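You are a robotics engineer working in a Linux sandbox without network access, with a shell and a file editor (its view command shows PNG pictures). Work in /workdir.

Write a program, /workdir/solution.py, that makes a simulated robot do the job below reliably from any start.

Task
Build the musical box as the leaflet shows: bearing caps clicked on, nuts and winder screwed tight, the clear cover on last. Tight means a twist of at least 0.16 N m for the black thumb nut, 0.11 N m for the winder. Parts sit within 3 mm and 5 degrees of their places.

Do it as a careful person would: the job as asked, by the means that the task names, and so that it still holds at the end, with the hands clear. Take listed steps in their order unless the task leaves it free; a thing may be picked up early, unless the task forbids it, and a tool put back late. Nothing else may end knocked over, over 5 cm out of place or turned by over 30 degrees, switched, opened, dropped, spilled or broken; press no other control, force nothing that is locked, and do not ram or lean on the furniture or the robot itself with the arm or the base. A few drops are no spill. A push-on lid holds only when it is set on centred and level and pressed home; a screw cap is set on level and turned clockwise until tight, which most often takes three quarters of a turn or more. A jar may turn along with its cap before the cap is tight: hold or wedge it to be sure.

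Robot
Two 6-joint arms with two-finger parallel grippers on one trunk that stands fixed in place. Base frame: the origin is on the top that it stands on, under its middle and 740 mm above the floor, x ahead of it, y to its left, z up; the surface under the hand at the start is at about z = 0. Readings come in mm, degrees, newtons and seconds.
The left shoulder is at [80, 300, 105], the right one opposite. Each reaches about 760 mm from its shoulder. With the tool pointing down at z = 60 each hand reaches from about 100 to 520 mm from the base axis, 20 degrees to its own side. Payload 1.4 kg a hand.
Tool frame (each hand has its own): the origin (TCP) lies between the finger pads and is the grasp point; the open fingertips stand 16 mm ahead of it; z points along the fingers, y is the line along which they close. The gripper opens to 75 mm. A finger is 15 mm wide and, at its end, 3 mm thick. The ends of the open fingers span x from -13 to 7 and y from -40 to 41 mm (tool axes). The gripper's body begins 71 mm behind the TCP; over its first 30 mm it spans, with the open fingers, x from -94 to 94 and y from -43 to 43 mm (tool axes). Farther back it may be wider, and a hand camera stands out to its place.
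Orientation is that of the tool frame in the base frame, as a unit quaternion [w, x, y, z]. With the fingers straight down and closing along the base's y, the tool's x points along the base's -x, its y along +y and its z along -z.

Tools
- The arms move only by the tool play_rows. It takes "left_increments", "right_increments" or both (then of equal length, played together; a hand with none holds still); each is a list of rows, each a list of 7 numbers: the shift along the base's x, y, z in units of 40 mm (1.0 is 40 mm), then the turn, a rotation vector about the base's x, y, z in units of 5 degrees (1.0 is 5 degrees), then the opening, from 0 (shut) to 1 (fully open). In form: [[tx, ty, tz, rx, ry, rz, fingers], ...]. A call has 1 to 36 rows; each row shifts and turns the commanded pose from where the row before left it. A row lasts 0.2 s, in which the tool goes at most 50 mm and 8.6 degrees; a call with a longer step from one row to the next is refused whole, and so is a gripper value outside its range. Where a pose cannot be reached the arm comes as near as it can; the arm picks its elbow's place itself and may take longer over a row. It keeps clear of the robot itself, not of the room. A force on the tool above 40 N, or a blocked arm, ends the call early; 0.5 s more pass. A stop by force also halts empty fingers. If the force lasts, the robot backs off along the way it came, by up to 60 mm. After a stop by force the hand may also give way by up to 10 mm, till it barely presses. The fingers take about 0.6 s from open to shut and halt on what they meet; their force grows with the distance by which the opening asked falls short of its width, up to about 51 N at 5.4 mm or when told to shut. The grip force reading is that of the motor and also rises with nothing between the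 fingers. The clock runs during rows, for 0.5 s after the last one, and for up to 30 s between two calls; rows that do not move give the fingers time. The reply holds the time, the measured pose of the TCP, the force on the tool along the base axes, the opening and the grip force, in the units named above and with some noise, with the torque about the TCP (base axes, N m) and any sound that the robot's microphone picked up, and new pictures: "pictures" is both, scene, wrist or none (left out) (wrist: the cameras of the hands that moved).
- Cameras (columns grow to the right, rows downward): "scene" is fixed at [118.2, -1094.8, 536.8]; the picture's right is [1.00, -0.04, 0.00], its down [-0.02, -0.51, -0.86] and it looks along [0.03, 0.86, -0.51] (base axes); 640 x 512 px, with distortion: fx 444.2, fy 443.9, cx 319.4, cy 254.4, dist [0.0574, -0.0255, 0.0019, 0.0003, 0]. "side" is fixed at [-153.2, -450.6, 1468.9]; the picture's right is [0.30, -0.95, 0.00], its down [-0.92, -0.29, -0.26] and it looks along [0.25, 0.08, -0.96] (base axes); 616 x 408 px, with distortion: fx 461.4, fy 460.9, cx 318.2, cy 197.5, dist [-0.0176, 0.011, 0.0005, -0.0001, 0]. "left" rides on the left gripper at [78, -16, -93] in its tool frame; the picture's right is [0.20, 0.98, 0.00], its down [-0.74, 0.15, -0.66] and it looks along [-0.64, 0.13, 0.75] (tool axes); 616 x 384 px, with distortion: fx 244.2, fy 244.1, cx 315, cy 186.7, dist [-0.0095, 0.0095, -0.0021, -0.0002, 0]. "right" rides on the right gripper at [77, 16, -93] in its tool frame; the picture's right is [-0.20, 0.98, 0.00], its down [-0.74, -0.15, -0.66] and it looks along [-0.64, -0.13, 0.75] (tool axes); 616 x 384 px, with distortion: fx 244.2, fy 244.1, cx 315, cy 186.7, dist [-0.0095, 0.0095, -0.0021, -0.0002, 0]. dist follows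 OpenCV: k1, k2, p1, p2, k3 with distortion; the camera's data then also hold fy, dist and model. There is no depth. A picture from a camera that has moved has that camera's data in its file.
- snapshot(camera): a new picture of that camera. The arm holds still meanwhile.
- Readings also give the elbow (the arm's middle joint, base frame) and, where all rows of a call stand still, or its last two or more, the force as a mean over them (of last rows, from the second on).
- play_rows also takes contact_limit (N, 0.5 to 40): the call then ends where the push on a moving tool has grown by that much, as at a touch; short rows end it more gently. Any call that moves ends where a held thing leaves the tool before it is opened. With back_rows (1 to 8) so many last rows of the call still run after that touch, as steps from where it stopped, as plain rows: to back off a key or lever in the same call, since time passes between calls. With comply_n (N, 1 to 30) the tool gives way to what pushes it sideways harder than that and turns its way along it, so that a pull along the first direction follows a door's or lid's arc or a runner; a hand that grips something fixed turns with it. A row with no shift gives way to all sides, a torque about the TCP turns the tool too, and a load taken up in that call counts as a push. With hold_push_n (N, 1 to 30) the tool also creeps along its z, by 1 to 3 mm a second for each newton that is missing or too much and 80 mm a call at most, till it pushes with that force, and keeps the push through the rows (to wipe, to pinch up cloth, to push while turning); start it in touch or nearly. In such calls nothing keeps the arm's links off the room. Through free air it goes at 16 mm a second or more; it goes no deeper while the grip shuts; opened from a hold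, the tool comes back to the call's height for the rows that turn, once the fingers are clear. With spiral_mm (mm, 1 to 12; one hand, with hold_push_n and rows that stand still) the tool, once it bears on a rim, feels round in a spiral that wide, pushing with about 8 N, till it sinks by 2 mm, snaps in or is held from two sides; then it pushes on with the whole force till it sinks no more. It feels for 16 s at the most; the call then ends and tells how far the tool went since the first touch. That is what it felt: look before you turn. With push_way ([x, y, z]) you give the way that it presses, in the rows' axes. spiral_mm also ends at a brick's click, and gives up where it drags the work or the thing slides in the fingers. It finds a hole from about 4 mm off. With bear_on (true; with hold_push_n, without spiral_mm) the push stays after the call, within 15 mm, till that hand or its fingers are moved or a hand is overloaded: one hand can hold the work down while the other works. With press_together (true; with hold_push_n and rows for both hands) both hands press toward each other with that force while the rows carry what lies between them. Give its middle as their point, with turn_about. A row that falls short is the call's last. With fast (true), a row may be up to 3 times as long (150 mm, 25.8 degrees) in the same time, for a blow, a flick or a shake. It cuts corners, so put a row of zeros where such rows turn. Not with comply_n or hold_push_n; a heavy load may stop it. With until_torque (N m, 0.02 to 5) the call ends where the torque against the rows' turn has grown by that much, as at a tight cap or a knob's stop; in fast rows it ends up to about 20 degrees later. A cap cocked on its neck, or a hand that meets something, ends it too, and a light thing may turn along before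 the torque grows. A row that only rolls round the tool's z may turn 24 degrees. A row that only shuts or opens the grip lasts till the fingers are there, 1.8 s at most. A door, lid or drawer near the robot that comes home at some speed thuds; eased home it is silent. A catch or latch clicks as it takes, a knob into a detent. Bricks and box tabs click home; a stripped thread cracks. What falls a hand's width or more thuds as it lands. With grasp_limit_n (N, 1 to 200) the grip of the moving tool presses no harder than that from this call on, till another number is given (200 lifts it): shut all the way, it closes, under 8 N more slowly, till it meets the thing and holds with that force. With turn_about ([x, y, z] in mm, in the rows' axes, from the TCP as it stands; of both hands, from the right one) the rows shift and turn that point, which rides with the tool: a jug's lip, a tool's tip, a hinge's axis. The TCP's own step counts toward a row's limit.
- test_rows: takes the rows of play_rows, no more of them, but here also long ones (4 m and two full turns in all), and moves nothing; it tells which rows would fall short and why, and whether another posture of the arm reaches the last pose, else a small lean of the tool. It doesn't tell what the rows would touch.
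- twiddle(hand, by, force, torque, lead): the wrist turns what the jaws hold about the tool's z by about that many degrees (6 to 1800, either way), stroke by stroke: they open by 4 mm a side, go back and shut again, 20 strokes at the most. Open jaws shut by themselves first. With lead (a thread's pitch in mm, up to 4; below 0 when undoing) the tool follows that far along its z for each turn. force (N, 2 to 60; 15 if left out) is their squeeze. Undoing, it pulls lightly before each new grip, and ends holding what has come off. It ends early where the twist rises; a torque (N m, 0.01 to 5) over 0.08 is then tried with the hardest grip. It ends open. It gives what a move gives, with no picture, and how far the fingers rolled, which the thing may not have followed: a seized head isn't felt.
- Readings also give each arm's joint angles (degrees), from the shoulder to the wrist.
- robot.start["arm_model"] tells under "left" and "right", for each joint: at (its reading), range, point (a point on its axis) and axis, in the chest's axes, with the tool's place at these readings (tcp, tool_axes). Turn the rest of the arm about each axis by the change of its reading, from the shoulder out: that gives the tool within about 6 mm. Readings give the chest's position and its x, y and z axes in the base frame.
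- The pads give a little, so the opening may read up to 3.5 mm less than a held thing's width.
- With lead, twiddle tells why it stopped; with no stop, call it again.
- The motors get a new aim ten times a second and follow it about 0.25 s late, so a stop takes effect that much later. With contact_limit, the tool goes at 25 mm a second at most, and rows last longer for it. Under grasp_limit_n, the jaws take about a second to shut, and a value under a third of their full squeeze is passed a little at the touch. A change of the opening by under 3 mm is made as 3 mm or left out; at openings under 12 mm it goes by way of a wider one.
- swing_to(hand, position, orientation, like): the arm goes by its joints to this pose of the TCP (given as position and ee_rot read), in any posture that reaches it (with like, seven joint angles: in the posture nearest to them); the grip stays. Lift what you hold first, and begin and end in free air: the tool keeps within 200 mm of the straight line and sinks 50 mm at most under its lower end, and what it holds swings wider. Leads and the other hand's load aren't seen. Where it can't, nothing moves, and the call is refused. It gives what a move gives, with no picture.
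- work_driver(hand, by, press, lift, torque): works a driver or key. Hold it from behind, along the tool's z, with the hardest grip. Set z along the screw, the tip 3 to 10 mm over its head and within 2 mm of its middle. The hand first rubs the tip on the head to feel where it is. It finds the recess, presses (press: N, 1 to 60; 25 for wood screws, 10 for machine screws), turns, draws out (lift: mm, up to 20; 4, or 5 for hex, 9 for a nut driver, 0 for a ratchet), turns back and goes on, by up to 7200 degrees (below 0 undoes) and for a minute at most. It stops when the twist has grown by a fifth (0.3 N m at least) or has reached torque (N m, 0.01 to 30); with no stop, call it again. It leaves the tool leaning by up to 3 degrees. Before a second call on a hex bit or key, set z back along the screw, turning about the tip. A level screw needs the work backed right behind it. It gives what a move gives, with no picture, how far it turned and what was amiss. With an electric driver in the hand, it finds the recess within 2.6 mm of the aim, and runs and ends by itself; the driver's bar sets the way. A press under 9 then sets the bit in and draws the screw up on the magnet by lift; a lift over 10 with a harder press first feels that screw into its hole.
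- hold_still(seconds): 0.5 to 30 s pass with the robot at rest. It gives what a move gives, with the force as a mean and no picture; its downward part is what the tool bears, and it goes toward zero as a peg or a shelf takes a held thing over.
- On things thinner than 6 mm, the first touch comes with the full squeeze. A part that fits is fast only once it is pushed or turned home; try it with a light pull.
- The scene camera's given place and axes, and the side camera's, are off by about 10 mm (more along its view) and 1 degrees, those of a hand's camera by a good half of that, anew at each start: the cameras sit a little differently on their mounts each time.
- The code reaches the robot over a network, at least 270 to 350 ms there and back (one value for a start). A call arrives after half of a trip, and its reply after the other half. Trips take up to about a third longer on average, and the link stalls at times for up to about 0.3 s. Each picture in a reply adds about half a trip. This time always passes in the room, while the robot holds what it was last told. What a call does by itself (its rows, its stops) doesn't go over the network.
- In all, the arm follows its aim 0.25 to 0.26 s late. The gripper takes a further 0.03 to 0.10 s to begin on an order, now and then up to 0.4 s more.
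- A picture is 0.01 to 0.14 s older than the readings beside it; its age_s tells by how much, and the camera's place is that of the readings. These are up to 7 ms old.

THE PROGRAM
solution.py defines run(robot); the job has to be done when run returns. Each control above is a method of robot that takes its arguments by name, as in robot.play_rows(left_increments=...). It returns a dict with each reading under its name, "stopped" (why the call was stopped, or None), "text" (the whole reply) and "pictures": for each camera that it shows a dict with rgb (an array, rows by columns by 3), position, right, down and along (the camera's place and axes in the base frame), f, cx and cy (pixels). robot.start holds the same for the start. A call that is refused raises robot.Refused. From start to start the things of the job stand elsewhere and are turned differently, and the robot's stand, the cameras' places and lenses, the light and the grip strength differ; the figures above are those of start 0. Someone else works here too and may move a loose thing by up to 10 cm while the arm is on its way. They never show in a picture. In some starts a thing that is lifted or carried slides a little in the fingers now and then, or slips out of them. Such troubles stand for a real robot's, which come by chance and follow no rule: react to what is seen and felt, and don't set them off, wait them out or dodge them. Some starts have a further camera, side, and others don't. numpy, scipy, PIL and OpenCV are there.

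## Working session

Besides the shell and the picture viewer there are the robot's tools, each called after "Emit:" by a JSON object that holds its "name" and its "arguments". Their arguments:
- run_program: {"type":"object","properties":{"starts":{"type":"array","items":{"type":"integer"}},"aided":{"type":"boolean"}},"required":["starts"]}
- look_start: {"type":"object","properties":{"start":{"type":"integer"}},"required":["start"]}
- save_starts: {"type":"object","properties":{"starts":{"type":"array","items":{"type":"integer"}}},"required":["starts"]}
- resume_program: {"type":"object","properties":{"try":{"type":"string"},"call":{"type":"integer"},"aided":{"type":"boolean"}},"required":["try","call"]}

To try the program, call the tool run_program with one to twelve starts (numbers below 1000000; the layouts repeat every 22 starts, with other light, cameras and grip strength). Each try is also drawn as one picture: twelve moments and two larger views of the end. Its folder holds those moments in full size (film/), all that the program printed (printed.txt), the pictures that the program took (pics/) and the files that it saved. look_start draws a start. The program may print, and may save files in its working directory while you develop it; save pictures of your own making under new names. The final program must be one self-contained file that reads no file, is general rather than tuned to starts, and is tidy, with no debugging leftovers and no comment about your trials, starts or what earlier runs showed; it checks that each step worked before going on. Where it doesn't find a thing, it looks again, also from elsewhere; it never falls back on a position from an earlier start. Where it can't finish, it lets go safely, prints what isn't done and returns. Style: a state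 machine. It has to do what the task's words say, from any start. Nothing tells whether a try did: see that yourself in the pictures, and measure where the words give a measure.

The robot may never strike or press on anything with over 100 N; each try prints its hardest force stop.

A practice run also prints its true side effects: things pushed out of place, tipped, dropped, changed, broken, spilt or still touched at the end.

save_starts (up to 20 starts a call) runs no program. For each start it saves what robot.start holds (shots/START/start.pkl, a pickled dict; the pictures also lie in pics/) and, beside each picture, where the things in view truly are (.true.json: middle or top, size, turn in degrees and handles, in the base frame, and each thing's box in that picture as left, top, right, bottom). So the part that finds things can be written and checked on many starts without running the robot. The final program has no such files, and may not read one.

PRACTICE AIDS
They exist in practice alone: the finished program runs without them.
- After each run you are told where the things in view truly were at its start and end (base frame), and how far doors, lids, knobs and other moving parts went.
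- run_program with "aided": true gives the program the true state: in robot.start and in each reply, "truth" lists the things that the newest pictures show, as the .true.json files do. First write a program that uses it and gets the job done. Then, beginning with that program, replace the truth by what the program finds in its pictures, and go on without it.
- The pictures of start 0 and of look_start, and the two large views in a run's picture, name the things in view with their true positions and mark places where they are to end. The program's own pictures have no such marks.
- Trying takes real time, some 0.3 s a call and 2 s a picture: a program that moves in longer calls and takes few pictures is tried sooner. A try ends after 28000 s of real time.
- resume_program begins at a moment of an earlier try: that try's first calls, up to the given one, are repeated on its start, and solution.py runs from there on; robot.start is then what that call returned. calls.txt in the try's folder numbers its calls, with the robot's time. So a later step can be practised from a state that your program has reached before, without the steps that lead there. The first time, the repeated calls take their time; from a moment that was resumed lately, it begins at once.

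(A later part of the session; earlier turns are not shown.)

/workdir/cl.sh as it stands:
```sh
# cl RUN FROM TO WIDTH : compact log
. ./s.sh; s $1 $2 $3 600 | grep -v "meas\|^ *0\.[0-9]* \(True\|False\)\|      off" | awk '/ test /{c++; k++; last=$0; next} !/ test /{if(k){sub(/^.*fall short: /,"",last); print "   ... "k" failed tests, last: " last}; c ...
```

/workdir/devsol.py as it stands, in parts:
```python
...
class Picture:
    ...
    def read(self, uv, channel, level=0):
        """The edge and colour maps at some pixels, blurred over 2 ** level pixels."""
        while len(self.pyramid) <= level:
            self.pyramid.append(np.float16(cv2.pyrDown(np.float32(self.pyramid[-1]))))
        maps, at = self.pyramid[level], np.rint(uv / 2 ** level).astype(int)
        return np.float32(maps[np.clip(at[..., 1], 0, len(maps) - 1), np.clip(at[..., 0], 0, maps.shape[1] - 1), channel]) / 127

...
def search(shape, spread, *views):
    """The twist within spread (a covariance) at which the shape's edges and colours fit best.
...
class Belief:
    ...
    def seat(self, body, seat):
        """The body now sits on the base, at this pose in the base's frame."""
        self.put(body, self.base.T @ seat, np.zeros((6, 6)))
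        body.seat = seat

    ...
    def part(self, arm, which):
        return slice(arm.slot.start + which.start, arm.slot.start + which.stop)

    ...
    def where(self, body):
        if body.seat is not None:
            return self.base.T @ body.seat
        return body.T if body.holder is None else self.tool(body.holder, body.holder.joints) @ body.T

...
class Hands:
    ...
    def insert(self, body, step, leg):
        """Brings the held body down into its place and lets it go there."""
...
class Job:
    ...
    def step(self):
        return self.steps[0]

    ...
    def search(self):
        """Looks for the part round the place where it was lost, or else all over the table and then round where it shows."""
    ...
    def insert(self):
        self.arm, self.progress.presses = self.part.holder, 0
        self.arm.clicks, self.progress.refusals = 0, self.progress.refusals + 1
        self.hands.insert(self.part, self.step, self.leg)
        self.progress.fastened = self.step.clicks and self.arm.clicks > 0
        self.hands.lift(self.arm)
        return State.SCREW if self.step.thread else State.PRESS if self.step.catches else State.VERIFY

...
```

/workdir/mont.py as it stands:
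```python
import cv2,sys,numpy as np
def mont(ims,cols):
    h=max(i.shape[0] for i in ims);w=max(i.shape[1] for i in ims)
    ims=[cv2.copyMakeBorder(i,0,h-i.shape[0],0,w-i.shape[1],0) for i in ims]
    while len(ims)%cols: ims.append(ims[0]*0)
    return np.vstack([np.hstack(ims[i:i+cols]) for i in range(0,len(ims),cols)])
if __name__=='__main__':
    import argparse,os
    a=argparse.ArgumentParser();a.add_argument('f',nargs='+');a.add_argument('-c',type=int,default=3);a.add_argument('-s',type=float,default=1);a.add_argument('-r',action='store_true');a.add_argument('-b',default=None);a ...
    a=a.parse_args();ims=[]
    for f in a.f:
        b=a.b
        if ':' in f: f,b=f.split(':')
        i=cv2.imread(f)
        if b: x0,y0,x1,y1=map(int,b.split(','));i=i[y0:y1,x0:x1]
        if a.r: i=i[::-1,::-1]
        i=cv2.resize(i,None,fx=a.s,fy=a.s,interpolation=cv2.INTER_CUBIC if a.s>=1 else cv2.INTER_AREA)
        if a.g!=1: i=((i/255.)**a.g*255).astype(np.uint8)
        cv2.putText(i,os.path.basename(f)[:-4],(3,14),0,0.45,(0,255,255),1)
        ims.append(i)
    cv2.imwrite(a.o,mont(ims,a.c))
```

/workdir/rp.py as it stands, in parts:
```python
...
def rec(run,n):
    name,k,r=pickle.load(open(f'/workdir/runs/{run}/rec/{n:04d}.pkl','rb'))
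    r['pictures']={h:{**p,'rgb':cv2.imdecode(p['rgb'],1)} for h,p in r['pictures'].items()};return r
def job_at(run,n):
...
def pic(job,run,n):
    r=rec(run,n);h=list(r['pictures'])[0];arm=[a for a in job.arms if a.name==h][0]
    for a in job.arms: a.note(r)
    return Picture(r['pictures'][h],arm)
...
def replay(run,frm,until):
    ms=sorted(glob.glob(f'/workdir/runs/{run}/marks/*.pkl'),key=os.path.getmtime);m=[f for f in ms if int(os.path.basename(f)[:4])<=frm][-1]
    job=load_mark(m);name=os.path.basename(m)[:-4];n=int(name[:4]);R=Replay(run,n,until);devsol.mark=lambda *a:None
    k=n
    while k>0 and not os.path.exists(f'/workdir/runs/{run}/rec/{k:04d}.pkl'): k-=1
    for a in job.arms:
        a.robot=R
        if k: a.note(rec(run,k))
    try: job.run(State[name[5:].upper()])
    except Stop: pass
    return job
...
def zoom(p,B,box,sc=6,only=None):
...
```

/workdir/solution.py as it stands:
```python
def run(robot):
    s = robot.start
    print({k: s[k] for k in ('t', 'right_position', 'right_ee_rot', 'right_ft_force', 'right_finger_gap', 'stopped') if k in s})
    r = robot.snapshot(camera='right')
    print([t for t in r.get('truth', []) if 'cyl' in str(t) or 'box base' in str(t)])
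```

```bash
cd /workdir && awk '/^== INSERT cylinder/,/^== NEXT_STEP cap/' runs/042_start130/log.txt | sed 's/ M \[[^]]*\]//; s/pictu=wrist//; s/  */ /g' | cut -c1-150 | head -16; python - <<'E'
import glob,re
# believed offsets of the cylinder just after the picture at entry+5
for f in sorted(glob.glob('runs/0[234]*/log.txt')):
    t=open(f).read()
    m=re.search(r'== INSERT cylinder.*?(?=\n== )',t,re.S)
    if m:
        L=m[0].split('\n'); i=[k for k,l in enumerate(L) if 'conta=8.0' in l]
        if i:
            o=[l for l in L[i[0]:i[0]+6] if ' off ' in l][:1]; b=[l for l in L[i[0]:i[0]+6] if 'meas base' in l][:1]; c=[l for l in L[i[0]:i[0]+6] if 'meas cyl' in l][:1]
            if o and b and c: print(f[5:-8],o[0].strip(),'| base',b[0].split('[] ')[-1][:20],'| surp',c[0].split('surp')[1][:4], '| F',re.search(r'F (\[.*?\])',L[i[0]])[1])
E
```

```text
== INSERT cylinder [call 62, setbacks 0, cpu 34, rss 356]
#65 t130 r n20 [237.8 149.4 37.3 -19.9 -27.3 105.9] -> p [289.8, 53.2, 95.7] F [0.1, -1.4, -2.3] gap 27.0 53.7 
 off [-0.48 2.03 25.62] tilt 0.2
 meas cylinder sup 0.65 share 0.61 surp 1.1 [0.77 0.99 0.55] [-0.08 -0.05 0.49 0.04 0.59 0.08]
 wide cylinder sup 0.64 share 0.61 surp 0.3 [] [-0.22 -0.03 0.77 0.21 0.76 0.05]
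 meas base sup 0.62 share 0.44 surp 3.2 [] [ 1.69 -1.93 0.09 0.02 -0.37 -0.01]
#66 t132 r n2 [ 1.6 -2.5 1.2 0.4 -1.1 0.2] conta=15.0 -> p [290.5, 50.4, 96.0] F [0.7, 0.1, -1.4] gap 27.0 53.8 
 off [-0.95 0.95 26.24] tilt 0.4
#67 t133 r n2 [ 0.9 0.3 0.9 0.3 -0.4 0.3] conta=15.0 -> p [291.7, 50.3, 97.0] F [0.3, 1.0, -1.2] gap 27.0 53.0 
 off [ 0.27 0.9 27.12] tilt 0.2
#68 t135 r n4 [ -0.3 0.6 -12.1 -0.1 -0.1 -0.2] conta=8.0 -> p [292.4, 51.1, 89.9] F [-0.1, -0.7, 4.0] gap 27.0 53.6 
 off [ 1.2 1.5 19.95] tilt 0.2
 meas cylinder sup 0.60 share 0.58 surp 3.8 [0.75 0.99 0.48] [-0.2 -0. 0.31 0.05 -2.94 -0.26]
 wide cylinder sup 0.62 share 0.59 surp 0.5 [] [ 0.03 -0.1 -0.26 0.51 -3.58 -0.19]
 meas base sup 0.62 share 0.41 surp 1.5 [] [-0.05 -0.23 0.18 0.05 -0.14 -0.09]
#69 t137 r n3 [-1.3 0.1 -7.6 -2.7 0.7 -1. ] conta=15.0 -> p [292.7, 51.0, 85.6] F [-1.9, -1.4, 6.4] gap 27.0 54.3 
021_start32 off [ 1.28  1.57 15.67] tilt 0.1 | base [ 1.07 -0.69  0.38   | surp  0.5 | F [-1.0, -0.3, -1.2]
021_start34 off [ 0.15  0.07 15.9 ] tilt 0.6 | base [-0.23  0.39  0.1    | surp  0.5 | F [0.2, -0.8, -0.9]
023_start22 off [ 0.43  1.28 15.79] tilt 0.1 | base [-0.29 -0.07  0.74 - | surp  0.6 | F [0.1, 0.0, -0.8]
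028_start33 off [ 0.37  1.78 13.06] tilt 0.1 | base [ 0.15  0.46 -0.07 - | surp  0.5 | F [0.5, 0.2, -1.5]
028_start35 off [ 0.69  3.37 15.76] tilt 0.1 | base [ 0.26  0.51  0.37   | surp  1.2 | F [0.3, 0.4, -1.0]
028_start37 off [ 0.12  1.   14.58] tilt 0.3 | base [-0.22 -0.56  0.91 - | surp  0.9 | F [-0.1, -0.5, -2.0]
028_start38 off [-0.8   2.23 15.16] tilt 0.3 | base [-0.9  -0.82 -0.15 - | surp  1.1 | F [0.1, 0.7, -1.4]
030_start39 off [ 0.23  1.07 16.24] tilt 0.3 | base [-0.12  0.11  0.41   | surp  0.6 | F [0.1, -0.1, -0.9]
030_start40 off [ 0.5   1.55 14.86] tilt 0.3 | base [ 0.44 -0.07 -0.16 - | surp  0.2 | F [-0.6, 0.3, -2.0]
030_start41 off [ 0.46  2.26 14.26] tilt 0.3 | base [-0.58  0.3   0.74   | surp  0.2 | F [-0.6, 0.2, -1.0]
030_start42 off [-0.44  1.01 15.08] tilt 0.2 | base [-0.06 -0.58  0.37 - | surp  0.9 | F [0.2, 0.0, -1.0]
030_start43 off [ 1.16  1.07 15.91] tilt 0.2 | base [ 0.27  0.17  0.45   | surp  0.5 | F [0.2, 1.5, -0.5]
037_start59 off [ 0.05  1.32 15.  ] tilt 0.2 | base [-0.18  0.06  0.61   | surp  0.7 | F [-0.3, 1.2, -2.6]
038_start44 off [ 0.76  1.52 16.08] tilt 0.4 | base [ 0.75  0.05  0.22   | surp  0.8 | F [-0.3, -0.2, -1.3]
038_start54 off [ 0.31  1.02 15.84] tilt 0.2 | base [ 0.53  0.48  0.39   | surp  0.5 | F [0.8, 0.1, -1.4]
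038_start59 off [ 0.36  1.04 14.77] tilt 0.2 | base [ 0.12 -0.45 -0.11 - | surp  0.8 | F [-0.1, 1.5, -1.8]
042_start103 off [ 1.18  2.75 15.29] tilt 0.3 | base [ 0.24 -0.31 -0.03 - | surp  0.7 | F [0.1, 0.1, -1.1]
042_start107 off [ 0.6   1.23 15.05] tilt 0.2 | base [ 0.34  0.02  0.59   | surp  0.3 | F [0.7, 0.5, -1.8]
042_start109 off [ 1.17  1.48 14.47] tilt 0.1 | base [ 0.97 -0.61  0.23 - | surp  1.3 | F [-0.8, 0.0, -0.5]
042_start112 off [ 0.64  0.69 15.61] tilt 0.5 | base [-0.12  0.33 -0.02   | surp  0.7 | F [0.2, 0.3, -1.2]
042_start130 off [ 1.2   1.5  19.95] tilt 0.2 | base [-0.05 -0.23  0.18   | surp  3.8 | F [-0.1, -0.7, 4.0]
042_start131 off [ 0.1  -0.52 14.87] tilt 0.2 | base [ 0.35  0.01  0.61   | surp  0.8 | F [-0.7, 0.9, -1.8]
042_start153 off [-0.12  1.19 16.82] tilt 0.0 | base [-0.75 -0.02  0.24   | surp  1.3 | F [-0.7, -0.1, -1.6]
```

```bash
cd /workdir && awk '/^== INSERT cylinder/,/^== NEXT_STEP cap/' runs/042_start130/log.txt | sed 's/ M \[[^]]*\]//; s/pictu=wrist//; s/  */ /g' | cut -c1-150 | sed -n 16,40p; cat > z3.py <<'E'
exec(open('rp.py').read())
ims=[]
for run,frm,n in (('042_start130',62,68),('042_start107',None,None),('042_start112',None,None)):
    if frm is None:
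        frm=int(os.path.basename(sorted(glob.glob(f'runs/{run}/marks/*insert.pkl'))[0])[:4]); n=[k for k in range(frm+1,frm+12) if os.path.exists(f'runs/{run}/rec/{k:04d}.pkl') and rec(run,k)['pictures']][1]
    job=replay(run,frm,n); p=pic(job,run,n); B=job.belief
    T=inv(B.base.T)@B.where(job.part); print(run,n,(T[:3,3]-job.step.seat[:3,3]).round(1),'scale',B.x[job.part.scale])
    ims.append(zoom(p,B,(220,0,400,300),3,['base','cylinder']))
cv2.imwrite('v/a.png',np.hstack(ims))
E
OMP_NUM_THREADS=1 python z3.py
```

```text
#69 t137 r n3 [-1.3 0.1 -7.6 -2.7 0.7 -1. ] conta=15.0 -> p [292.7, 51.0, 85.6] F [-1.9, -1.4, 6.4] gap 27.0 54.3 
 off [ 1.75 1.06 16.2 ] tilt 0.3
#70 t138 r n2 [-1.6 0.3 -3.3 -0.3 0.8 0. ] conta=15.0 -> p [292.1, 51.3, 84.8] F [-2.1, -2.6, 7.8] gap 27.0 54.0 
 off [ 1.14 1.26 15.55] tilt 0.4
#71 t139 r n2 [-1. 0.1 -2.5 0.3 0.5 0.3] conta=15.0 -> p [292.1, 50.5, 84.1] F [-2.7, 0.6, 13.9] gap 27.0 53.9 
 off [ 1.24 0.42 14.84] tilt 0.7
#72 t141 r n6 [-1. 1. -9.9 0.2 1. 0.7] conta=6.0 -> p [290.6, 49.7, 81.4] F [0.1, -0.5, -1.6] gap 27.0 54.3 STOP row 4 (right hand): the force on the 
 off [-0.29 -0.43 12.19] tilt 1.2
#73 t159 r n2 [0. 0. 0. 0. 0. 0.] hold_=6.0 spira=4 push_=[0, 0, -1] -> p [292.3, 49.5, 68.3] F [-3.3, -1.0, 2.1] gap 27.0 53.5 the right tool went si
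 off [ 1.42 -1.06 -0.6 ] tilt 2.1
#74 t160 r n3 [-1.2 -0.4 0.3 1.7 0.6 1.1] conta=10.0 -> p [292.3, 49.5, 68.6] F [-2.5, 2.4, 5.7] gap 27.0 53.8 
 off [ 1.47 -0.97 -0.69] tilt 0.1
#75 t162 r n2 [0. 0. 0. 0. 0. 0.] -> p [293.7, 51.7, 67.5] F [0.1, 0.5, 1.0] gap 34.0 0.2 
#76 t163 r n4 [ 0.1 -0.5 30. 0. -0. -0. ] -> p [292.6, 53.6, 94.3] F [-0.4, -0.1, 0.8] gap 34.0 0.1 
== VERIFY cylinder [call 76, setbacks 0, cpu 35, rss 356]
 meas base sup 0.68 share 0.46 surp 1.8 [] [ 0.5 -0.68 0.23 -0.02 -0.13 -0.13]
 insp [-0.72 -0.69 0.7 1.25 0.26 0.13] [(0.61, np.float64(0.55), 0.76)]
 JUDGE NEXT_STEP [ 0.41 -0.72 0.9 ] misfit [0.83 0.9 0.29]
== NEXT_STEP cap [call 76, setbacks 0, cpu 36, rss 356]
042_start130 68 [ 1.3  1.6 20.1] scale [-0.]
042_start107 58 [ 0.4  1.4 14.6] scale [-0.]
042_start112 59 [ 0.9  0.5 15.5] scale [0.]
```

View /workdir/v/a.png

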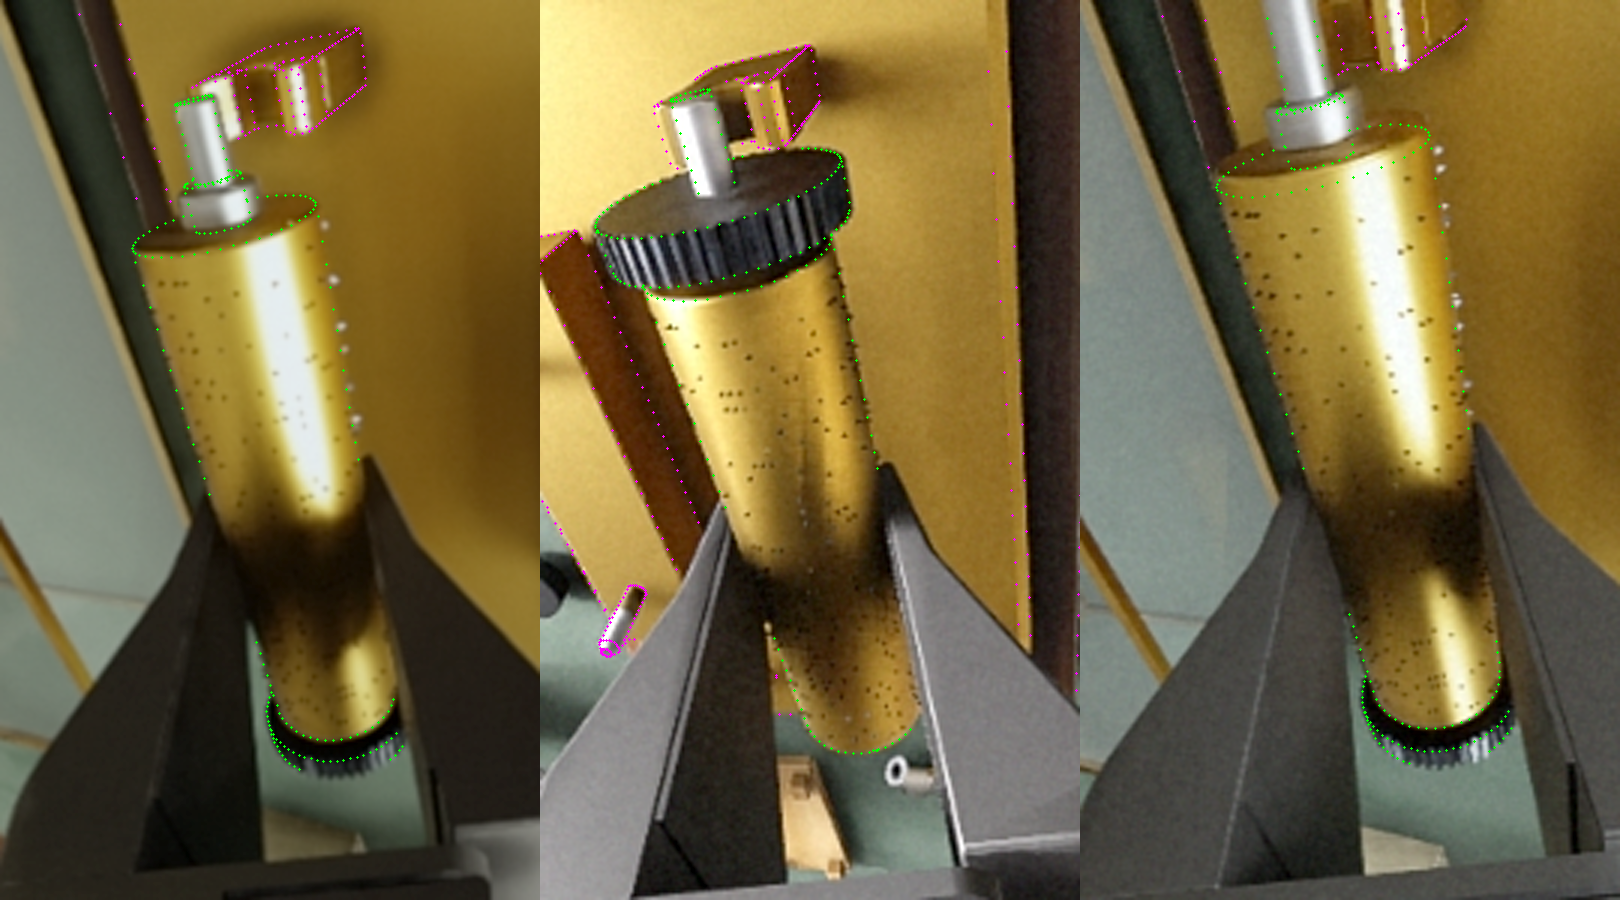

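```bash
cd /workdir; ls; wc -l src/*.py; cat dev.json; md5sum old/solution_040.py; cat src/[a-y]_*.py | md5sum
```

```text
__pycache__
at.sh
ba2.py
ba_base.py
cal.py
cal2.py
cal3.py
capstat.py
cl.sh
cov.py
dbg.py
dev.json
dev.py
devhook.py
devsol.py
dump.py
dv.py
e1.py
e2.py
e3.py
ed.py
ends.py
exp1.py
exp2.py
exp3.py
exp4.py
exp5.py
exp6.py
exp7.py
fing.py
fing2.py
fing3.py
fm.py
hz.py
lg.sh
m1.log
m2.log
m2.py
mk.sh
mock.py
mock2.py
mont.py
mp.py
old
p1.py
p2.py
parts.py
pics
q1.py
q2.py
q3.py
q4.py
q5.py
rep.py
resurvey.py
rp.py
runs
rv.py
s.sh
shots
sk1.py
slips.py
solution.py
src
st1.py
st2.py
start0
sv.py
t1.py
t10.py
t11.py
t12.py
t13.py
t14.py
t15.py
t16.py
t17.py
t18.py
t19.py
t2.py
t20.py
t21.py
t22.py
t23.py
t24.py
t3.py
t4.py
t5.py
t6.py
t7.py
t8b.py
t9.py
tp2.py
tplan.py
truth.py
v
x1.py
z1.py
z2.py
z3.py
   164 src/a_geom.py
    99 src/b_shape.py
   217 src/c_models.py
   287 src/d_vision.py
   227 src/e_belief.py
   157 src/f_arm.py
   488 src/g_plan.py
   386 src/h_find.py
   132 src/i_eyes.py
   322 src/j_hands.py
   345 src/k_job.py
  2824 total
{"subsets":{"109":[0,1,2],"131":[0,1,2],"153":[0,1],"130":[0,1],"103":[0],"111":[7]}}
b0ee1cb69ba5b48b9a5815a37887e726  old/solution_040.py
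b0ee1cb69ba5b48b9a5815a37887e726  -
```

```bash
cd /workdir; cp old/solution_040.py solution.py; cat src/j_hands.py
```

```text
# ---------------------------------------------------------------- handling

TOUCH, CLICK_FORCES, SNUG, PROUD = 5.0, (14, 25, 37), 0.08, 1.2


class Hands:
    """What the two arms can do with the parts. aim is the arm and the tool's pose of the latest attempt."""

    def __init__(self, belief, eyes, room):
        self.belief, self.eyes, self.room, self.aim, self.hindered = belief, eyes, room, None, False

    def move(self, arm, posture, **options):
        arm.follow(self.room.way(arm, posture), **options)

    def park(self, arm):
        if not arm.at(PARKED[arm.name]):
            self.move(arm, PARKED[arm.name], rest=0)

    def travel(self, arm, T, alone=True):
        """Takes the tool to T through free air. Returns the picture from there."""
        if alone:
            self.park(self.room.other(arm))
        posture = self.belief.reading_for(arm, T)
        if leeway(posture) < 1:
            raise Shortfall("the arm does not reach there")
        self.move(arm, posture, look=True)
        return self.eyes.look(arm)

    def look_at(self, point, place, body, earlier):
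        """One more picture of a point of a body, from elsewhere than the earlier ones, if it can by the arm that is at work."""
        eyes = [self.belief.camera(picture)[:3, 3] for picture in earlier]
        for arm in sorted(self.room.arms, key=lambda arm: -np.abs(arm.joints - PARKED[arm.name]).max()):
            T = self.room.viewpoint(arm, point, place, 0, eyes, body)
            if T is not None:
                self.aim = (arm, T)
                return self.travel(arm, T)
        return None

    def creep(self, arm, T):
        """Takes the tool straight on to T, where nothing should be in the way. Returns the picture from there."""
        arm.glide(T, 5, contact_limit=TOUCH + 3, look=True)
        return self.eyes.look(arm)

    def lift(self, arm, height=HOVER):
        with contextlib.suppress(Shortfall):
            arm.glide(raised(arm.tool, height), look=True)
        return self.eyes.look(arm)

    @staticmethod
    def align(arm, T, tolerance):
        """Works the joints' friction off, till the pads are in line with T."""
        for _ in range(3):
            if np.linalg.norm(apply(inv(T) @ arm.tool, PAD)[:2] - PAD[:2]) > tolerance:
                arm.probe(T, 5, contact_limit=3 * TOUCH)

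    def close_on(self, arm, body, leg):
        """Shuts the fingers; they draw the body into their middle, and leave it its other offsets."""
        off = twist_of(inv(arm.tool) @ self.belief.where(body) @ leg.twin @ leg.grip.tool)
        arm.grip(0)
        if not arm.holds(leg.grip.width):
            raise Setback("the fingers did not close on it")
        self.belief.put(body, twist(off * (1, 0, 1, 0, 1, 0)) @ inv(leg.grip.tool), IN_HAND, arm)
        arm.load, arm.grasp = body, leg.grip

    @staticmethod
    def let_go(arm, by=7.0):
        arm.load = None
        arm.grip(arm.gap + by, rest=2)

    def take(self, body, leg):
        arm, eyes = leg.arm, self.eyes

        def at(height):
            T = body.T @ leg.twin @ leg.grip.tool
            return shift(*height * way_out(T)) @ T

        self.aim, arm.opening = (arm, at(0)), leg.grip.opening
        picture = self.travel(arm, at(HOVER))
        self.belief.loosen(body, ON_TABLE)
        eyes.watch(picture, body)
        eyes.see_around(picture, apply(at(0), PAD), 70, body)
        if Bulk(arm, at(0), arm.opening).clearance(self.room.obstacles(body)) < self.room.margin - 1.5:
            raise Setback("there is no room for the fingers")
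        tips = apply(at(0), fingertips(arm.opening))
        floor = tips[:, 2].min()
        above = min(HOVER - 8, apply(body.T, body.shape.corners)[:, 2].max() + 5 - floor)
        arm.glide(at(above), look=True)
        eyes.watch_again(arm, body)
        try:
            self.align(arm, at(above - 1), 1.2)
            if floor < 4.5 and not self.room.ground(tips, body).any():
                self.feel_table(arm, at(-floor - 7))
                eyes.watch_again(arm, body)
            if arm.probe(at(0), 5, contact_limit=TOUCH) and arm.tool[2, 3] > at(2.5)[2, 3]:
                raise Setback("the fingers met something on their way down")
            for _ in range(2):
                if arm.tool[2, 3] < at(-1.2)[2, 3]:
                    arm.probe(at(0), 5)
            self.close_on(arm, body, leg)
        except Setback:
            self.belief.lose(body)
            raise
        eyes.see_load(self.lift(arm, HOVER if floor < 25 else 1.5 * HOVER), body)

    def feel_table(self, arm, T):
        touched = arm.probe(T, 4, contact_limit=TOUCH, look=True)
        tip = lowest(arm.tool, fingertips(arm.gap))
        if touched and tip[2] > 5:
            raise Setback("the fingers met something on their way down")
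        if touched:
            self.belief.feel(arm, tip, 0)

    def set_down(self, body, leg):
        """Puts the held body on the table. If it touches too early at two places running, it hangs lower than is believed."""
        arm, belief = body.holder, self.belief

        def at(height):
            return raised(leg.release @ inv(body.T), height)

        self.aim = (arm, at(0))
        if self.eyes.see_load(self.travel(arm, at(20)), body) and not self.hindered:
            arm.glide(at(4), 10)
        arm.probe(at(-8), 2, contact_limit=TOUCH - 1)
        off = belief.where(body)[:3, 3] - leg.release[:3, 3]
        self.hindered = off[2] > 3 and not self.hindered
        if self.hindered:
            raise Setback("something is in the way of putting it down")
        belief.put(body, shift(*off[:2]) @ leg.rest, ON_TABLE)
        self.let_go(arm, 11)
        self.eyes.watch(self.lift(arm), body)

    def slide(self, body, arm, start, end):
        """Slides a body over the table with the shut fingers. Where it comes to lie has to be seen."""
        self.aim, arm.opening, planned = (arm, start), 0.0, inv(body.T) @ start
        self.eyes.see_around(self.travel(arm, raised(start, HOVER)), start[:3, 3], 70, None)
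        start, way = body.T @ planned, end[:3, 3] - start[:3, 3]
        self.belief.lose(body)
        self.align(arm, raised(start, 12), 1.2)
        arm.probe(raised(start, -6), 3, contact_limit=TOUCH)
        if arm.tool[2, 3] > start[2, 3] + 8:
            raise Setback("the fingers met something on their way down")
        body.last += way
        arm.probe(shift(*way) @ arm.tool, 2.5, hold_push_n=TOUCH - 1, push_way=[0, 0, -1])
        self.lift(arm)

    def hand_over(self, body, leg):
        giver, taker, belief = body.holder, leg.arm, self.belief

        def at(back):
            return belief.where(body) @ leg.twin @ leg.grip.tool @ shift(z=-back)

        self.aim = (giver, leg.release @ inv(body.T))
        self.eyes.see_load(self.travel(*self.aim), body)
        taker.opening = leg.grip.opening
        picture = self.travel(taker, at(STAND_OFF), alone=False)
        held = body.T
        try:
            belief.loosen(body, variance(*[1.5] * 6))
            self.eyes.see_lying(picture, body)
            self.eyes.see_lying(self.creep(taker, at(18)), body)
            self.align(taker, at(16), 0.8)
            taker.glide(at(0), 4, contact_limit=TOUCH)
            self.close_on(taker, body, leg)
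        except Setback:
            belief.put(body, held, IN_HAND, giver)
            taker.grip(leg.grip.opening)
            taker.glide(taker.tool @ shift(z=-STAND_OFF))
            raise
        self.let_go(giver)
        giver.glide(giver.tool @ shift(z=-STAND_OFF))
        self.park(giver)
        self.eyes.see_load(self.eyes.look(taker), body)

    def insert(self, body, step, leg):
        """Brings the held body down into its place and lets it go there."""
        arm, belief, eyes = body.holder, self.belief, self.eyes
        seat = inv(belief.base.T) @ leg.rest

        def at(height, x=0.0, y=step.beside):
            return belief.base.T @ shift(x, y + step.slant * height, height) @ seat @ inv(body.T)

        def off():
            return (inv(belief.base.T) @ belief.where(body) - seat)[:3, 3]

        def room_at(height):
            return Bulk(arm, at(height), (arm.gap + 5, arm.gap + 1)).clearance(self.room.obstacles(), least=2)

        def check(picture):
            return np.array([eyes.see_load(picture, body), eyes.see_base(picture)])

        def sink(height):
            """Goes straight down. Tells if the part was caught before that height."""
            return arm.probe(raised(arm.tool, height - off()[2]), 2.5, contact_limit=TOUCH + 1) and off()[2] > max(height + 2.2, enough)

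        self.aim, enough = (arm, at(step.drop)), step.drop + 2.6
        belief.loosen(belief.base, NUDGED)
        seen = check(self.travel(arm, at(step.over)))
        if room_at(step.drop) < self.room.margin - 2.5:
            raise Setback("the hand has no room there")
        self.align(arm, at(step.over - 1), 1.2)
        load_seen, base_seen = seen | check(self.creep(arm, at(step.entry + 5)))
        if not load_seen:
            arm.grasp = Grip(arm.grasp.tool, arm.grasp.width, fitting=False)
        if not (load_seen and base_seen):
            raise Setback("the way into its place is not to be seen")
        bottom = next((height for height in np.arange(step.drop) if room_at(height) > 0.5), step.drop)
        bottom = bottom if bottom > 6 else -3
        inside = max(bottom, step.entry - 5)
        self.align(arm, at(step.entry + 3), 0.5)
        caught = arm.probe(at(inside), 2, contact_limit=TOUCH + 1) and off()[2] > inside + 2.2
        for x, width in ((1.5, 4), (-1.5, 4), (3, 5), (-3, 5)):
            if caught and step.clicks:
                above = max(step.entry, off()[2]) + 2
                arm.glide(at(above + 1, x), 4)
                self.align(arm, at(above, x), 0.6)
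            elif caught:
                arm.play(rest=2, hold_push_n=TOUCH + 1, spiral_mm=width, push_way=[0, 0, -1])
            caught = off()[2] > max(bottom, 0) + 1.5 and sink(bottom)
            if not caught:
                break
        astray = np.linalg.norm(off()[:2]) > (2.6 if step.clicks else 5)
        if off()[2] > enough or astray and not (step.thread or arm.clicks):
            belief.loosen(body, 2 * IN_HAND)
            raise Setback("it does not go in")
        if step.clicks:
            self.push_home(arm, step, CLICK_FORCES[:2])
        elif step.beside:
            arm.probe(at(off()[2], y=-step.beside), 1, contact_limit=2 * TOUCH)
        elif bottom < 0 and off()[2] > PROUD and not step.thread:
            arm.jiggle(2, 3)
        belief.seat(body, raised(seat, max(0, off()[2])) if step.thread or step.catches else seat)
        self.let_go(arm, 14 if astray else 7)
        if astray and step.thread:
            belief.loosen(belief.base, ON_TABLE)
            raise Setback("it went down beside its place, or took the base along")

    @staticmethod
    def push_home(arm, step, forces=CLICK_FORCES):
        """Pushes down harder and harder, till there is a click. A push that no stop has ended is taken back."""
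        for force in forces:
            deep = raised(arm.tool, -step.drop - 8 - force / 2)
            if not arm.clicks and not arm.probe(deep, 2, contact_limit=force):
                arm.play([arm.reading], origin=arm.reading_for(deep))

    def press(self, body, step):
        """Presses a part that stands proud down with the fingertips."""
        seen, seated = (apply(T, body.shape.corners)[:, 2].max() for T in (body.seat, step.seat))
        self.belief.seat(body, step.seat)
        leg = next(picks(self.room, body, KINDS[body.name].twins, KINDS[body.name].presses), None)
        if leg is None:
            raise Setback("no hand can press it down")
        arm = leg.arm

        def at(height):
            return raised(self.belief.where(body) @ leg.twin @ leg.grip.tool, height)

        self.aim, arm.opening, arm.clicks = (arm, at(0)), leg.grip.opening, 0
        self.eyes.see_base(self.travel(arm, at(HOVER)))
        arm.glide(at(seen - seated + 8))
        self.align(arm, at(seen - seated + 7), 0.8)
        arm.probe(at(-5), 2, contact_limit=TOUCH)
        if step.clicks:
            self.push_home(arm, step)
        else:
            arm.jiggle(2.5, 6)
        return arm

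    def screw(self, body, step):
        """Turns a part down its thread, stroke by stroke, till two slow strokes in a row meet its full twist."""
        belief, thread = self.belief, step.thread
        arm, grip, low, high = self.room.stroke(body, belief.base.T @ step.seat)
        height, yaw = body.seat[2, 3] - step.seat[2, 3], bearing(body.seat[:, 0])

        def at(turned, above):
            return raised(belief.base.T @ step.seat @ turn(2, turned) @ grip.tool, above)

        def swing(start, end, per_row, sinking):
            yaws = np.linspace(start, end, math.ceil(abs(end - start) / per_row + 1e-6) + 1)[1:]
            return [arm.reading_for(at(y, height - sinking * (0.5 + (start - y) / 360 * thread.pitch))) for y in yaws]

        yaw = high - (high - yaw) % thread.period
        self.aim, arm.opening = (arm, at(yaw, height)), grip.opening
        seen = self.eyes.see_base(self.travel(arm, at(yaw, height + HOVER)))
        if not self.eyes.see_base(self.creep(arm, at(yaw, height + 13))) | seen:
            raise Setback("the way to it is not to be seen")
        self.align(arm, at(yaw, height + 12), 0.8)
        arm.glide(at(yaw, height), 5, contact_limit=TOUCH)
        arm.grip(0)
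        origin, stops, drift = None, 0, 0.0
        for _ in range(30):
            if not arm.holds(grip.width):
                raise Setback("the fingers did not close on it")
            stroke = swing(yaw, max(low, yaw - 80), 2.5, True) if stops else swing(yaw, low, 7.5, True)
            stopped = arm.play(stroke, origin=origin, until_torque=thread.torque if stops else SNUG, then=grip.opening)
            reached = high + 20 - (high + 20 - bearing((inv(at(0, 0) @ inv(grip.tool)) @ arm.tool @ inv(grip.tool))[:, 0])) % 360
            height = max(0.5, height - (yaw - reached) / 360 * thread.pitch)
            body.seat, stops = raised(step.seat @ turn(2, reached), height), stops + 1 if stopped else 0
            if stopped:
                arm.grip(grip.opening)
                if "torque" not in stopped:
                    raise Setback("the hand met something while turning it")
            if stops == 3:
                return arm
            yaw = high - (high - reached) % thread.period
            back = swing(reached, yaw, 22, False)
            if arm.play(back, 2, origin=None if stopped else raised(stroke[-1], 0.7 * drift), then=0, fast=True):
                raise Setback("the hand met something while turning back")
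            origin, drift = back[-1], (arm.reading - back[-1])[2, 3]
        raise Setback("it does not get tight")

    def back_off(self, arm):
        """Gets an arm clear after a setback; it keeps its load, and lets go of anything else."""
        if arm.load is None and arm.opening == 0 and arm.gap > 1.5:
            self.let_go(arm, 12)
        heights = [height for height in (HOVER, HOVER / 2) if self.room.freedom(arm, raised(arm.tool, height)) > 2]
        if heights and (arm.tool[2, 3] < 125 or Bulk(arm, arm.tool, arm.gap, arm.load).clearance(self.room.obstacles()) < 15):
            with contextlib.suppress(Shortfall):
                arm.probe(raised(arm.tool, heights[0]), 8)
        elif arm.load is not None:
            arm.play()
```

```bash
cd /workdir; cat src/i_eyes.py; grep -n "Step\b\|Step(" src/c_models.py; sed -n '/^class Step/,$p' src/c_models.py
```

```text
# ---------------------------------------------------------------- keeping track of things

ON_TABLE = variance(4, 4, 0.2, 0.3, 0.3, 5)
NUDGED = variance(0.4, 0.4, 0.05, 0.02, 0.02, 0.15)
IN_HAND = variance(1.0, 0.3, 0.5, 1.0, 1.2, 1.0)
SLIDING = variance(0.6, 0.05, 0.6, 0.2, 0.8, 0.2)
SLID = variance(4, 0.3, 4, 2, 12, 8)
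ON_BASE = variance(0.7, 0.7, 5, 2.5, 2.5, 4)
MOST_MISSES = 2
END_FOR_END = {"cylinder": (shift(-4) @ HALF[1], lambda *view: likeness(*view, ["black"])[0]), "comb": (shift(0.7) @ HALF[1], hole_contrast)}


class Eyes(Finder):
    """Keeps the belief in step with what the hands' cameras show. misses counts the pictures in a row that lacked the base."""

    def __init__(self, belief):
        super().__init__(belief)
        self.table, self.misses = Table(belief), 0

    def look(self, arm):
        picture = arm.picture()
        self.table.note(picture)
        return picture

    def see_base(self, picture):
        """Measures the base. Tells if it shows where it is believed to be."""
        belief = self.belief
        fit = belief.measure(picture, belief.base)
        if fit.share > 0.07 and (fit.support < 0.42 or fit.surprise > 4.5):
            belief.doubt(picture.arm)
            belief.loosen(belief.base, ON_TABLE / 4)
            fit = belief.measure(picture, belief.base)
        seen = fit.share > 0.07 and fit.support > 0.38
        if seen:
            belief.learn(fit)
        self.misses = 0 if seen else self.misses + (fit.share > 0.07)
        if self.misses > MOST_MISSES:
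            raise Setback("the base is not where it was")
        return seen

    def see_load(self, picture, body):
        """Measures how a body sits in the fingers, where it may have slid. Tells if it shows there.

        A small thing's turn hardly shows in its outline, so that is believed only on good evidence."""
        belief = self.belief
        belief.loosen(body, SLIDING)
        fit, wide = belief.measure(picture, body), belief.measure(picture, body, spread=SLID)
        if wide.support - fit.support > 0.05 + 0.02 * wide.surprise ** 2 + 0.25 * np.linalg.norm(wide.move[3:]) / body.shape.radius:
            belief.loosen(body, SLID)
            fit = wide
        seen = fit.share > 0.15 and fit.support > 0.38
        if seen:
            belief.learn(fit)
            self.check_ends(picture, body)
        return seen

    def see_lying(self, picture, body, least=0.6):
        """Measures a body where it is believed to lie. Tells if it is there."""
        fit = self.belief.measure(picture, body)
        seen = fit.merit() > least * LOOKS[body.name].least
        if seen:
            self.belief.learn(fit)
        return seen

    def see_around(self, picture, point, reach, but):
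        """Measures the things within some reach of a point."""
        for other in self.belief.placed(but):
            loose = other.name != "leaflet" and other.holder is None and other.seat is None
            if loose and other.shape.distance(apply(inv(other.T), [point]))[0] < reach:
                if other is self.belief.base:
                    self.see_base(picture)
                else:
                    self.belief.loosen(other, ON_TABLE / 4)
                    self.see_lying(picture, other, 0.9)

    def watch(self, picture, body):
        """Measures the body that is about to be taken. The hand's shadow dulls its colours, so good edges make up for them."""
        belief = self.belief
        fit = belief.measure(picture, body)
        if fit.surprise > 3.5:
            belief.doubt(picture.arm)
            belief.loosen(body, ON_TABLE / 4)
            fit = belief.measure(picture, body)
        if fit.merit() < (0.35 if fit.support > 0.45 else 0.6) * LOOKS[body.name].least:
            belief.lose(body)
            raise Setback("it is not where it was")
        belief.learn(fit)
        self.check_ends(picture, body)
        self.check_stance(picture, body)

    def watch_again(self, arm, body):
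        """Watches a body from nearer by, unless it is hidden from there."""
        picture = self.look(arm)
        if Outline(picture, body.shape, self.belief.expect(picture, body)[0], self.belief.blockers(picture, body)).share > 0.45:
            self.watch(picture, body)

    def check_ends(self, picture, body):
        """Makes sure that the cylinder's gear and the comb's holes are on the side where they are believed to be."""
        if body.name in END_FOR_END:
            turned, mark_shows = END_FOR_END[body.name]
            T, others = self.belief.expect(picture, body)[0], self.belief.blockers(picture, body)
            if mark_shows(picture, body.shape, T @ turned, others) > mark_shows(picture, body.shape, T, others) + 0.25:
                self.belief.put(body, body.T @ turned, IN_HAND * 9 if body.holder else ON_TABLE + variance(0, 0, 2, 1, 1, 0), body.holder)
                raise Setback("it is the other way round")

    def check_stance(self, picture, body):
        """Makes sure that a cap has not toppled, which leaves it much the same outline."""
        if body.name == "cap" and body.T[2, 2] > 0.9:
            T, camera, others = self.belief.expect(picture, body)[0], self.belief.camera(picture), self.belief.blockers(picture, body)

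            def rate(guess, spread):
                fit = Fit(picture, CAP, guess, spread, others, search(CAP, spread, (picture, guess, others)))
                return fit.support + fit.merit()

            standing = rate(T, variance(2, 2, 0.5, 1, 1, 4))
            for twin in HALF:
                lying = lying_at(camera, T, CAP, turn(2, bearing(body.T[:, 0])) @ twin @ CAP_LYING)
                if rate(inv(camera) @ lying, variance(3, 0.5, 3, 1, 6, 1)) > standing + 0.15:
                    self.belief.put(body, lying, ON_TABLE)
                    raise Setback("it has toppled")

    def inspect(self, picture, body, views):
        """Where a body that was set on the base is seen to be, in the base's frame; None if it doesn't show there.

        The picture joins the earlier views of it."""
        self.see_base(picture)
        views.append((picture, self.belief.expect(picture, body)[0], self.belief.blockers(picture, body)))
        move, fits = settle(body.shape, body.own(ON_BASE), VIEW_ERROR / 3, *views)
        shown = [fit.support > 0.4 and likeness(fit.picture, body.shape, fit.T, fit.others)[0] > 0.15 for fit in fits if fit.share > 0.15]
        return body.seat @ twist(move) if sum(shown) > 0.4 * len(shown) else None
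188:class Step:
208:STEPS = [Step("cylinder", flat(22.2, -4.0, 57.9, 90), 10, over=28, axis=X, beside=1.3),
209:         *[Step("cap", shift(*post, 51.9), 12.1, 3, slant=slant, clicks=True) for post, slant in zip(POSTS, (0.09, 0))],
210:         Step("comb", shift(-21.5, -5.07, BLOCK_TOP), 20.7, 16, catches=True),
211:         Step("bar", shift(-36.25, -5.07, 58.3), 14.7, 5, catches=True),
212:         *[Step("nut", shift(*stud, 62.3), 10.7, 5.7, axis=Z, thread=Thread(0.8, 45, 0.24)) for stud in STUDS],
213:         Step("barrel", shift(*ARBOR, PLATE_TOP), 31.2, axis=Z),
214:         Step("winder", shift(*ARBOR, 55), 10.1, 5, axis=Z, thread=Thread(1.0, 180, 0.17)),
215:         Step("brake", flat(*BRAKE_PIN, 35.9, 90), 27.5, axis=Z),
216:         Step("wheel", shift(*WHEEL_PIN, PLATE_TOP), 21.3, axis=Z),
217:         Step("cover", shift(z=21.6), 12.3, over=80)]
class Step:
    """A step of the leaflet. seat is the part's place on the base; from the height entry on, the base guides it;
    drop is how far above its seat the hand may have to leave it, over the height at which it is brought there.

    axis is the one that the part may turn about in its seat; beside is how far along y from the seat it goes in best, and slant
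    how much farther for each mm of height; catches tells that it can hang on the studs a little above its seat."""

    def __init__(self, name, seat, entry, drop=0.0, over=None, axis=None, beside=0.0, slant=0.0, clicks=False, catches=False, thread=None):
        self.name, self.seat, self.entry, self.drop, self.over = name, seat, entry, drop, over or entry + 15
        self.axis, self.beside, self.slant, self.clicks, self.catches, self.thread = axis, beside, slant, clicks, catches, thread
        self.seats = [seat @ turn(2, yaw) for yaw in range(0, 180 if name == "winder" else 1, 10)]

    def misfit(self, T):
        """How far a pose on the base is beside the seat, above it, and turned from it."""
        off = inv(self.seat) @ T
        angle = (min(apart(twin, off)[1] for twin in KINDS[self.name].twins) if self.axis is None
                 else angle_between(off[:3, :3] @ self.axis, self.axis))
        return np.array([np.linalg.norm(off[:2, 3]), abs(off[2, 3]), angle])


STEPS = [Step("cylinder", flat(22.2, -4.0, 57.9, 90), 10, over=28, axis=X, beside=1.3),
         *[Step("cap", shift(*post, 51.9), 12.1, 3, slant=slant, clicks=True) for post, slant in zip(POSTS, (0.09, 0))],
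         Step("comb", shift(-21.5, -5.07, BLOCK_TOP), 20.7, 16, catches=True),
         Step("bar", shift(-36.25, -5.07, 58.3), 14.7, 5, catches=True),
         *[Step("nut", shift(*stud, 62.3), 10.7, 5.7, axis=Z, thread=Thread(0.8, 45, 0.24)) for stud in STUDS],
         Step("barrel", shift(*ARBOR, PLATE_TOP), 31.2, axis=Z),
         Step("winder", shift(*ARBOR, 55), 10.1, 5, axis=Z, thread=Thread(1.0, 180, 0.17)),
         Step("brake", flat(*BRAKE_PIN, 35.9, 90), 27.5, axis=Z),
         Step("wheel", shift(*WHEEL_PIN, PLATE_TOP), 21.3, axis=Z),
         Step("cover", shift(z=21.6), 12.3, over=80)]
```

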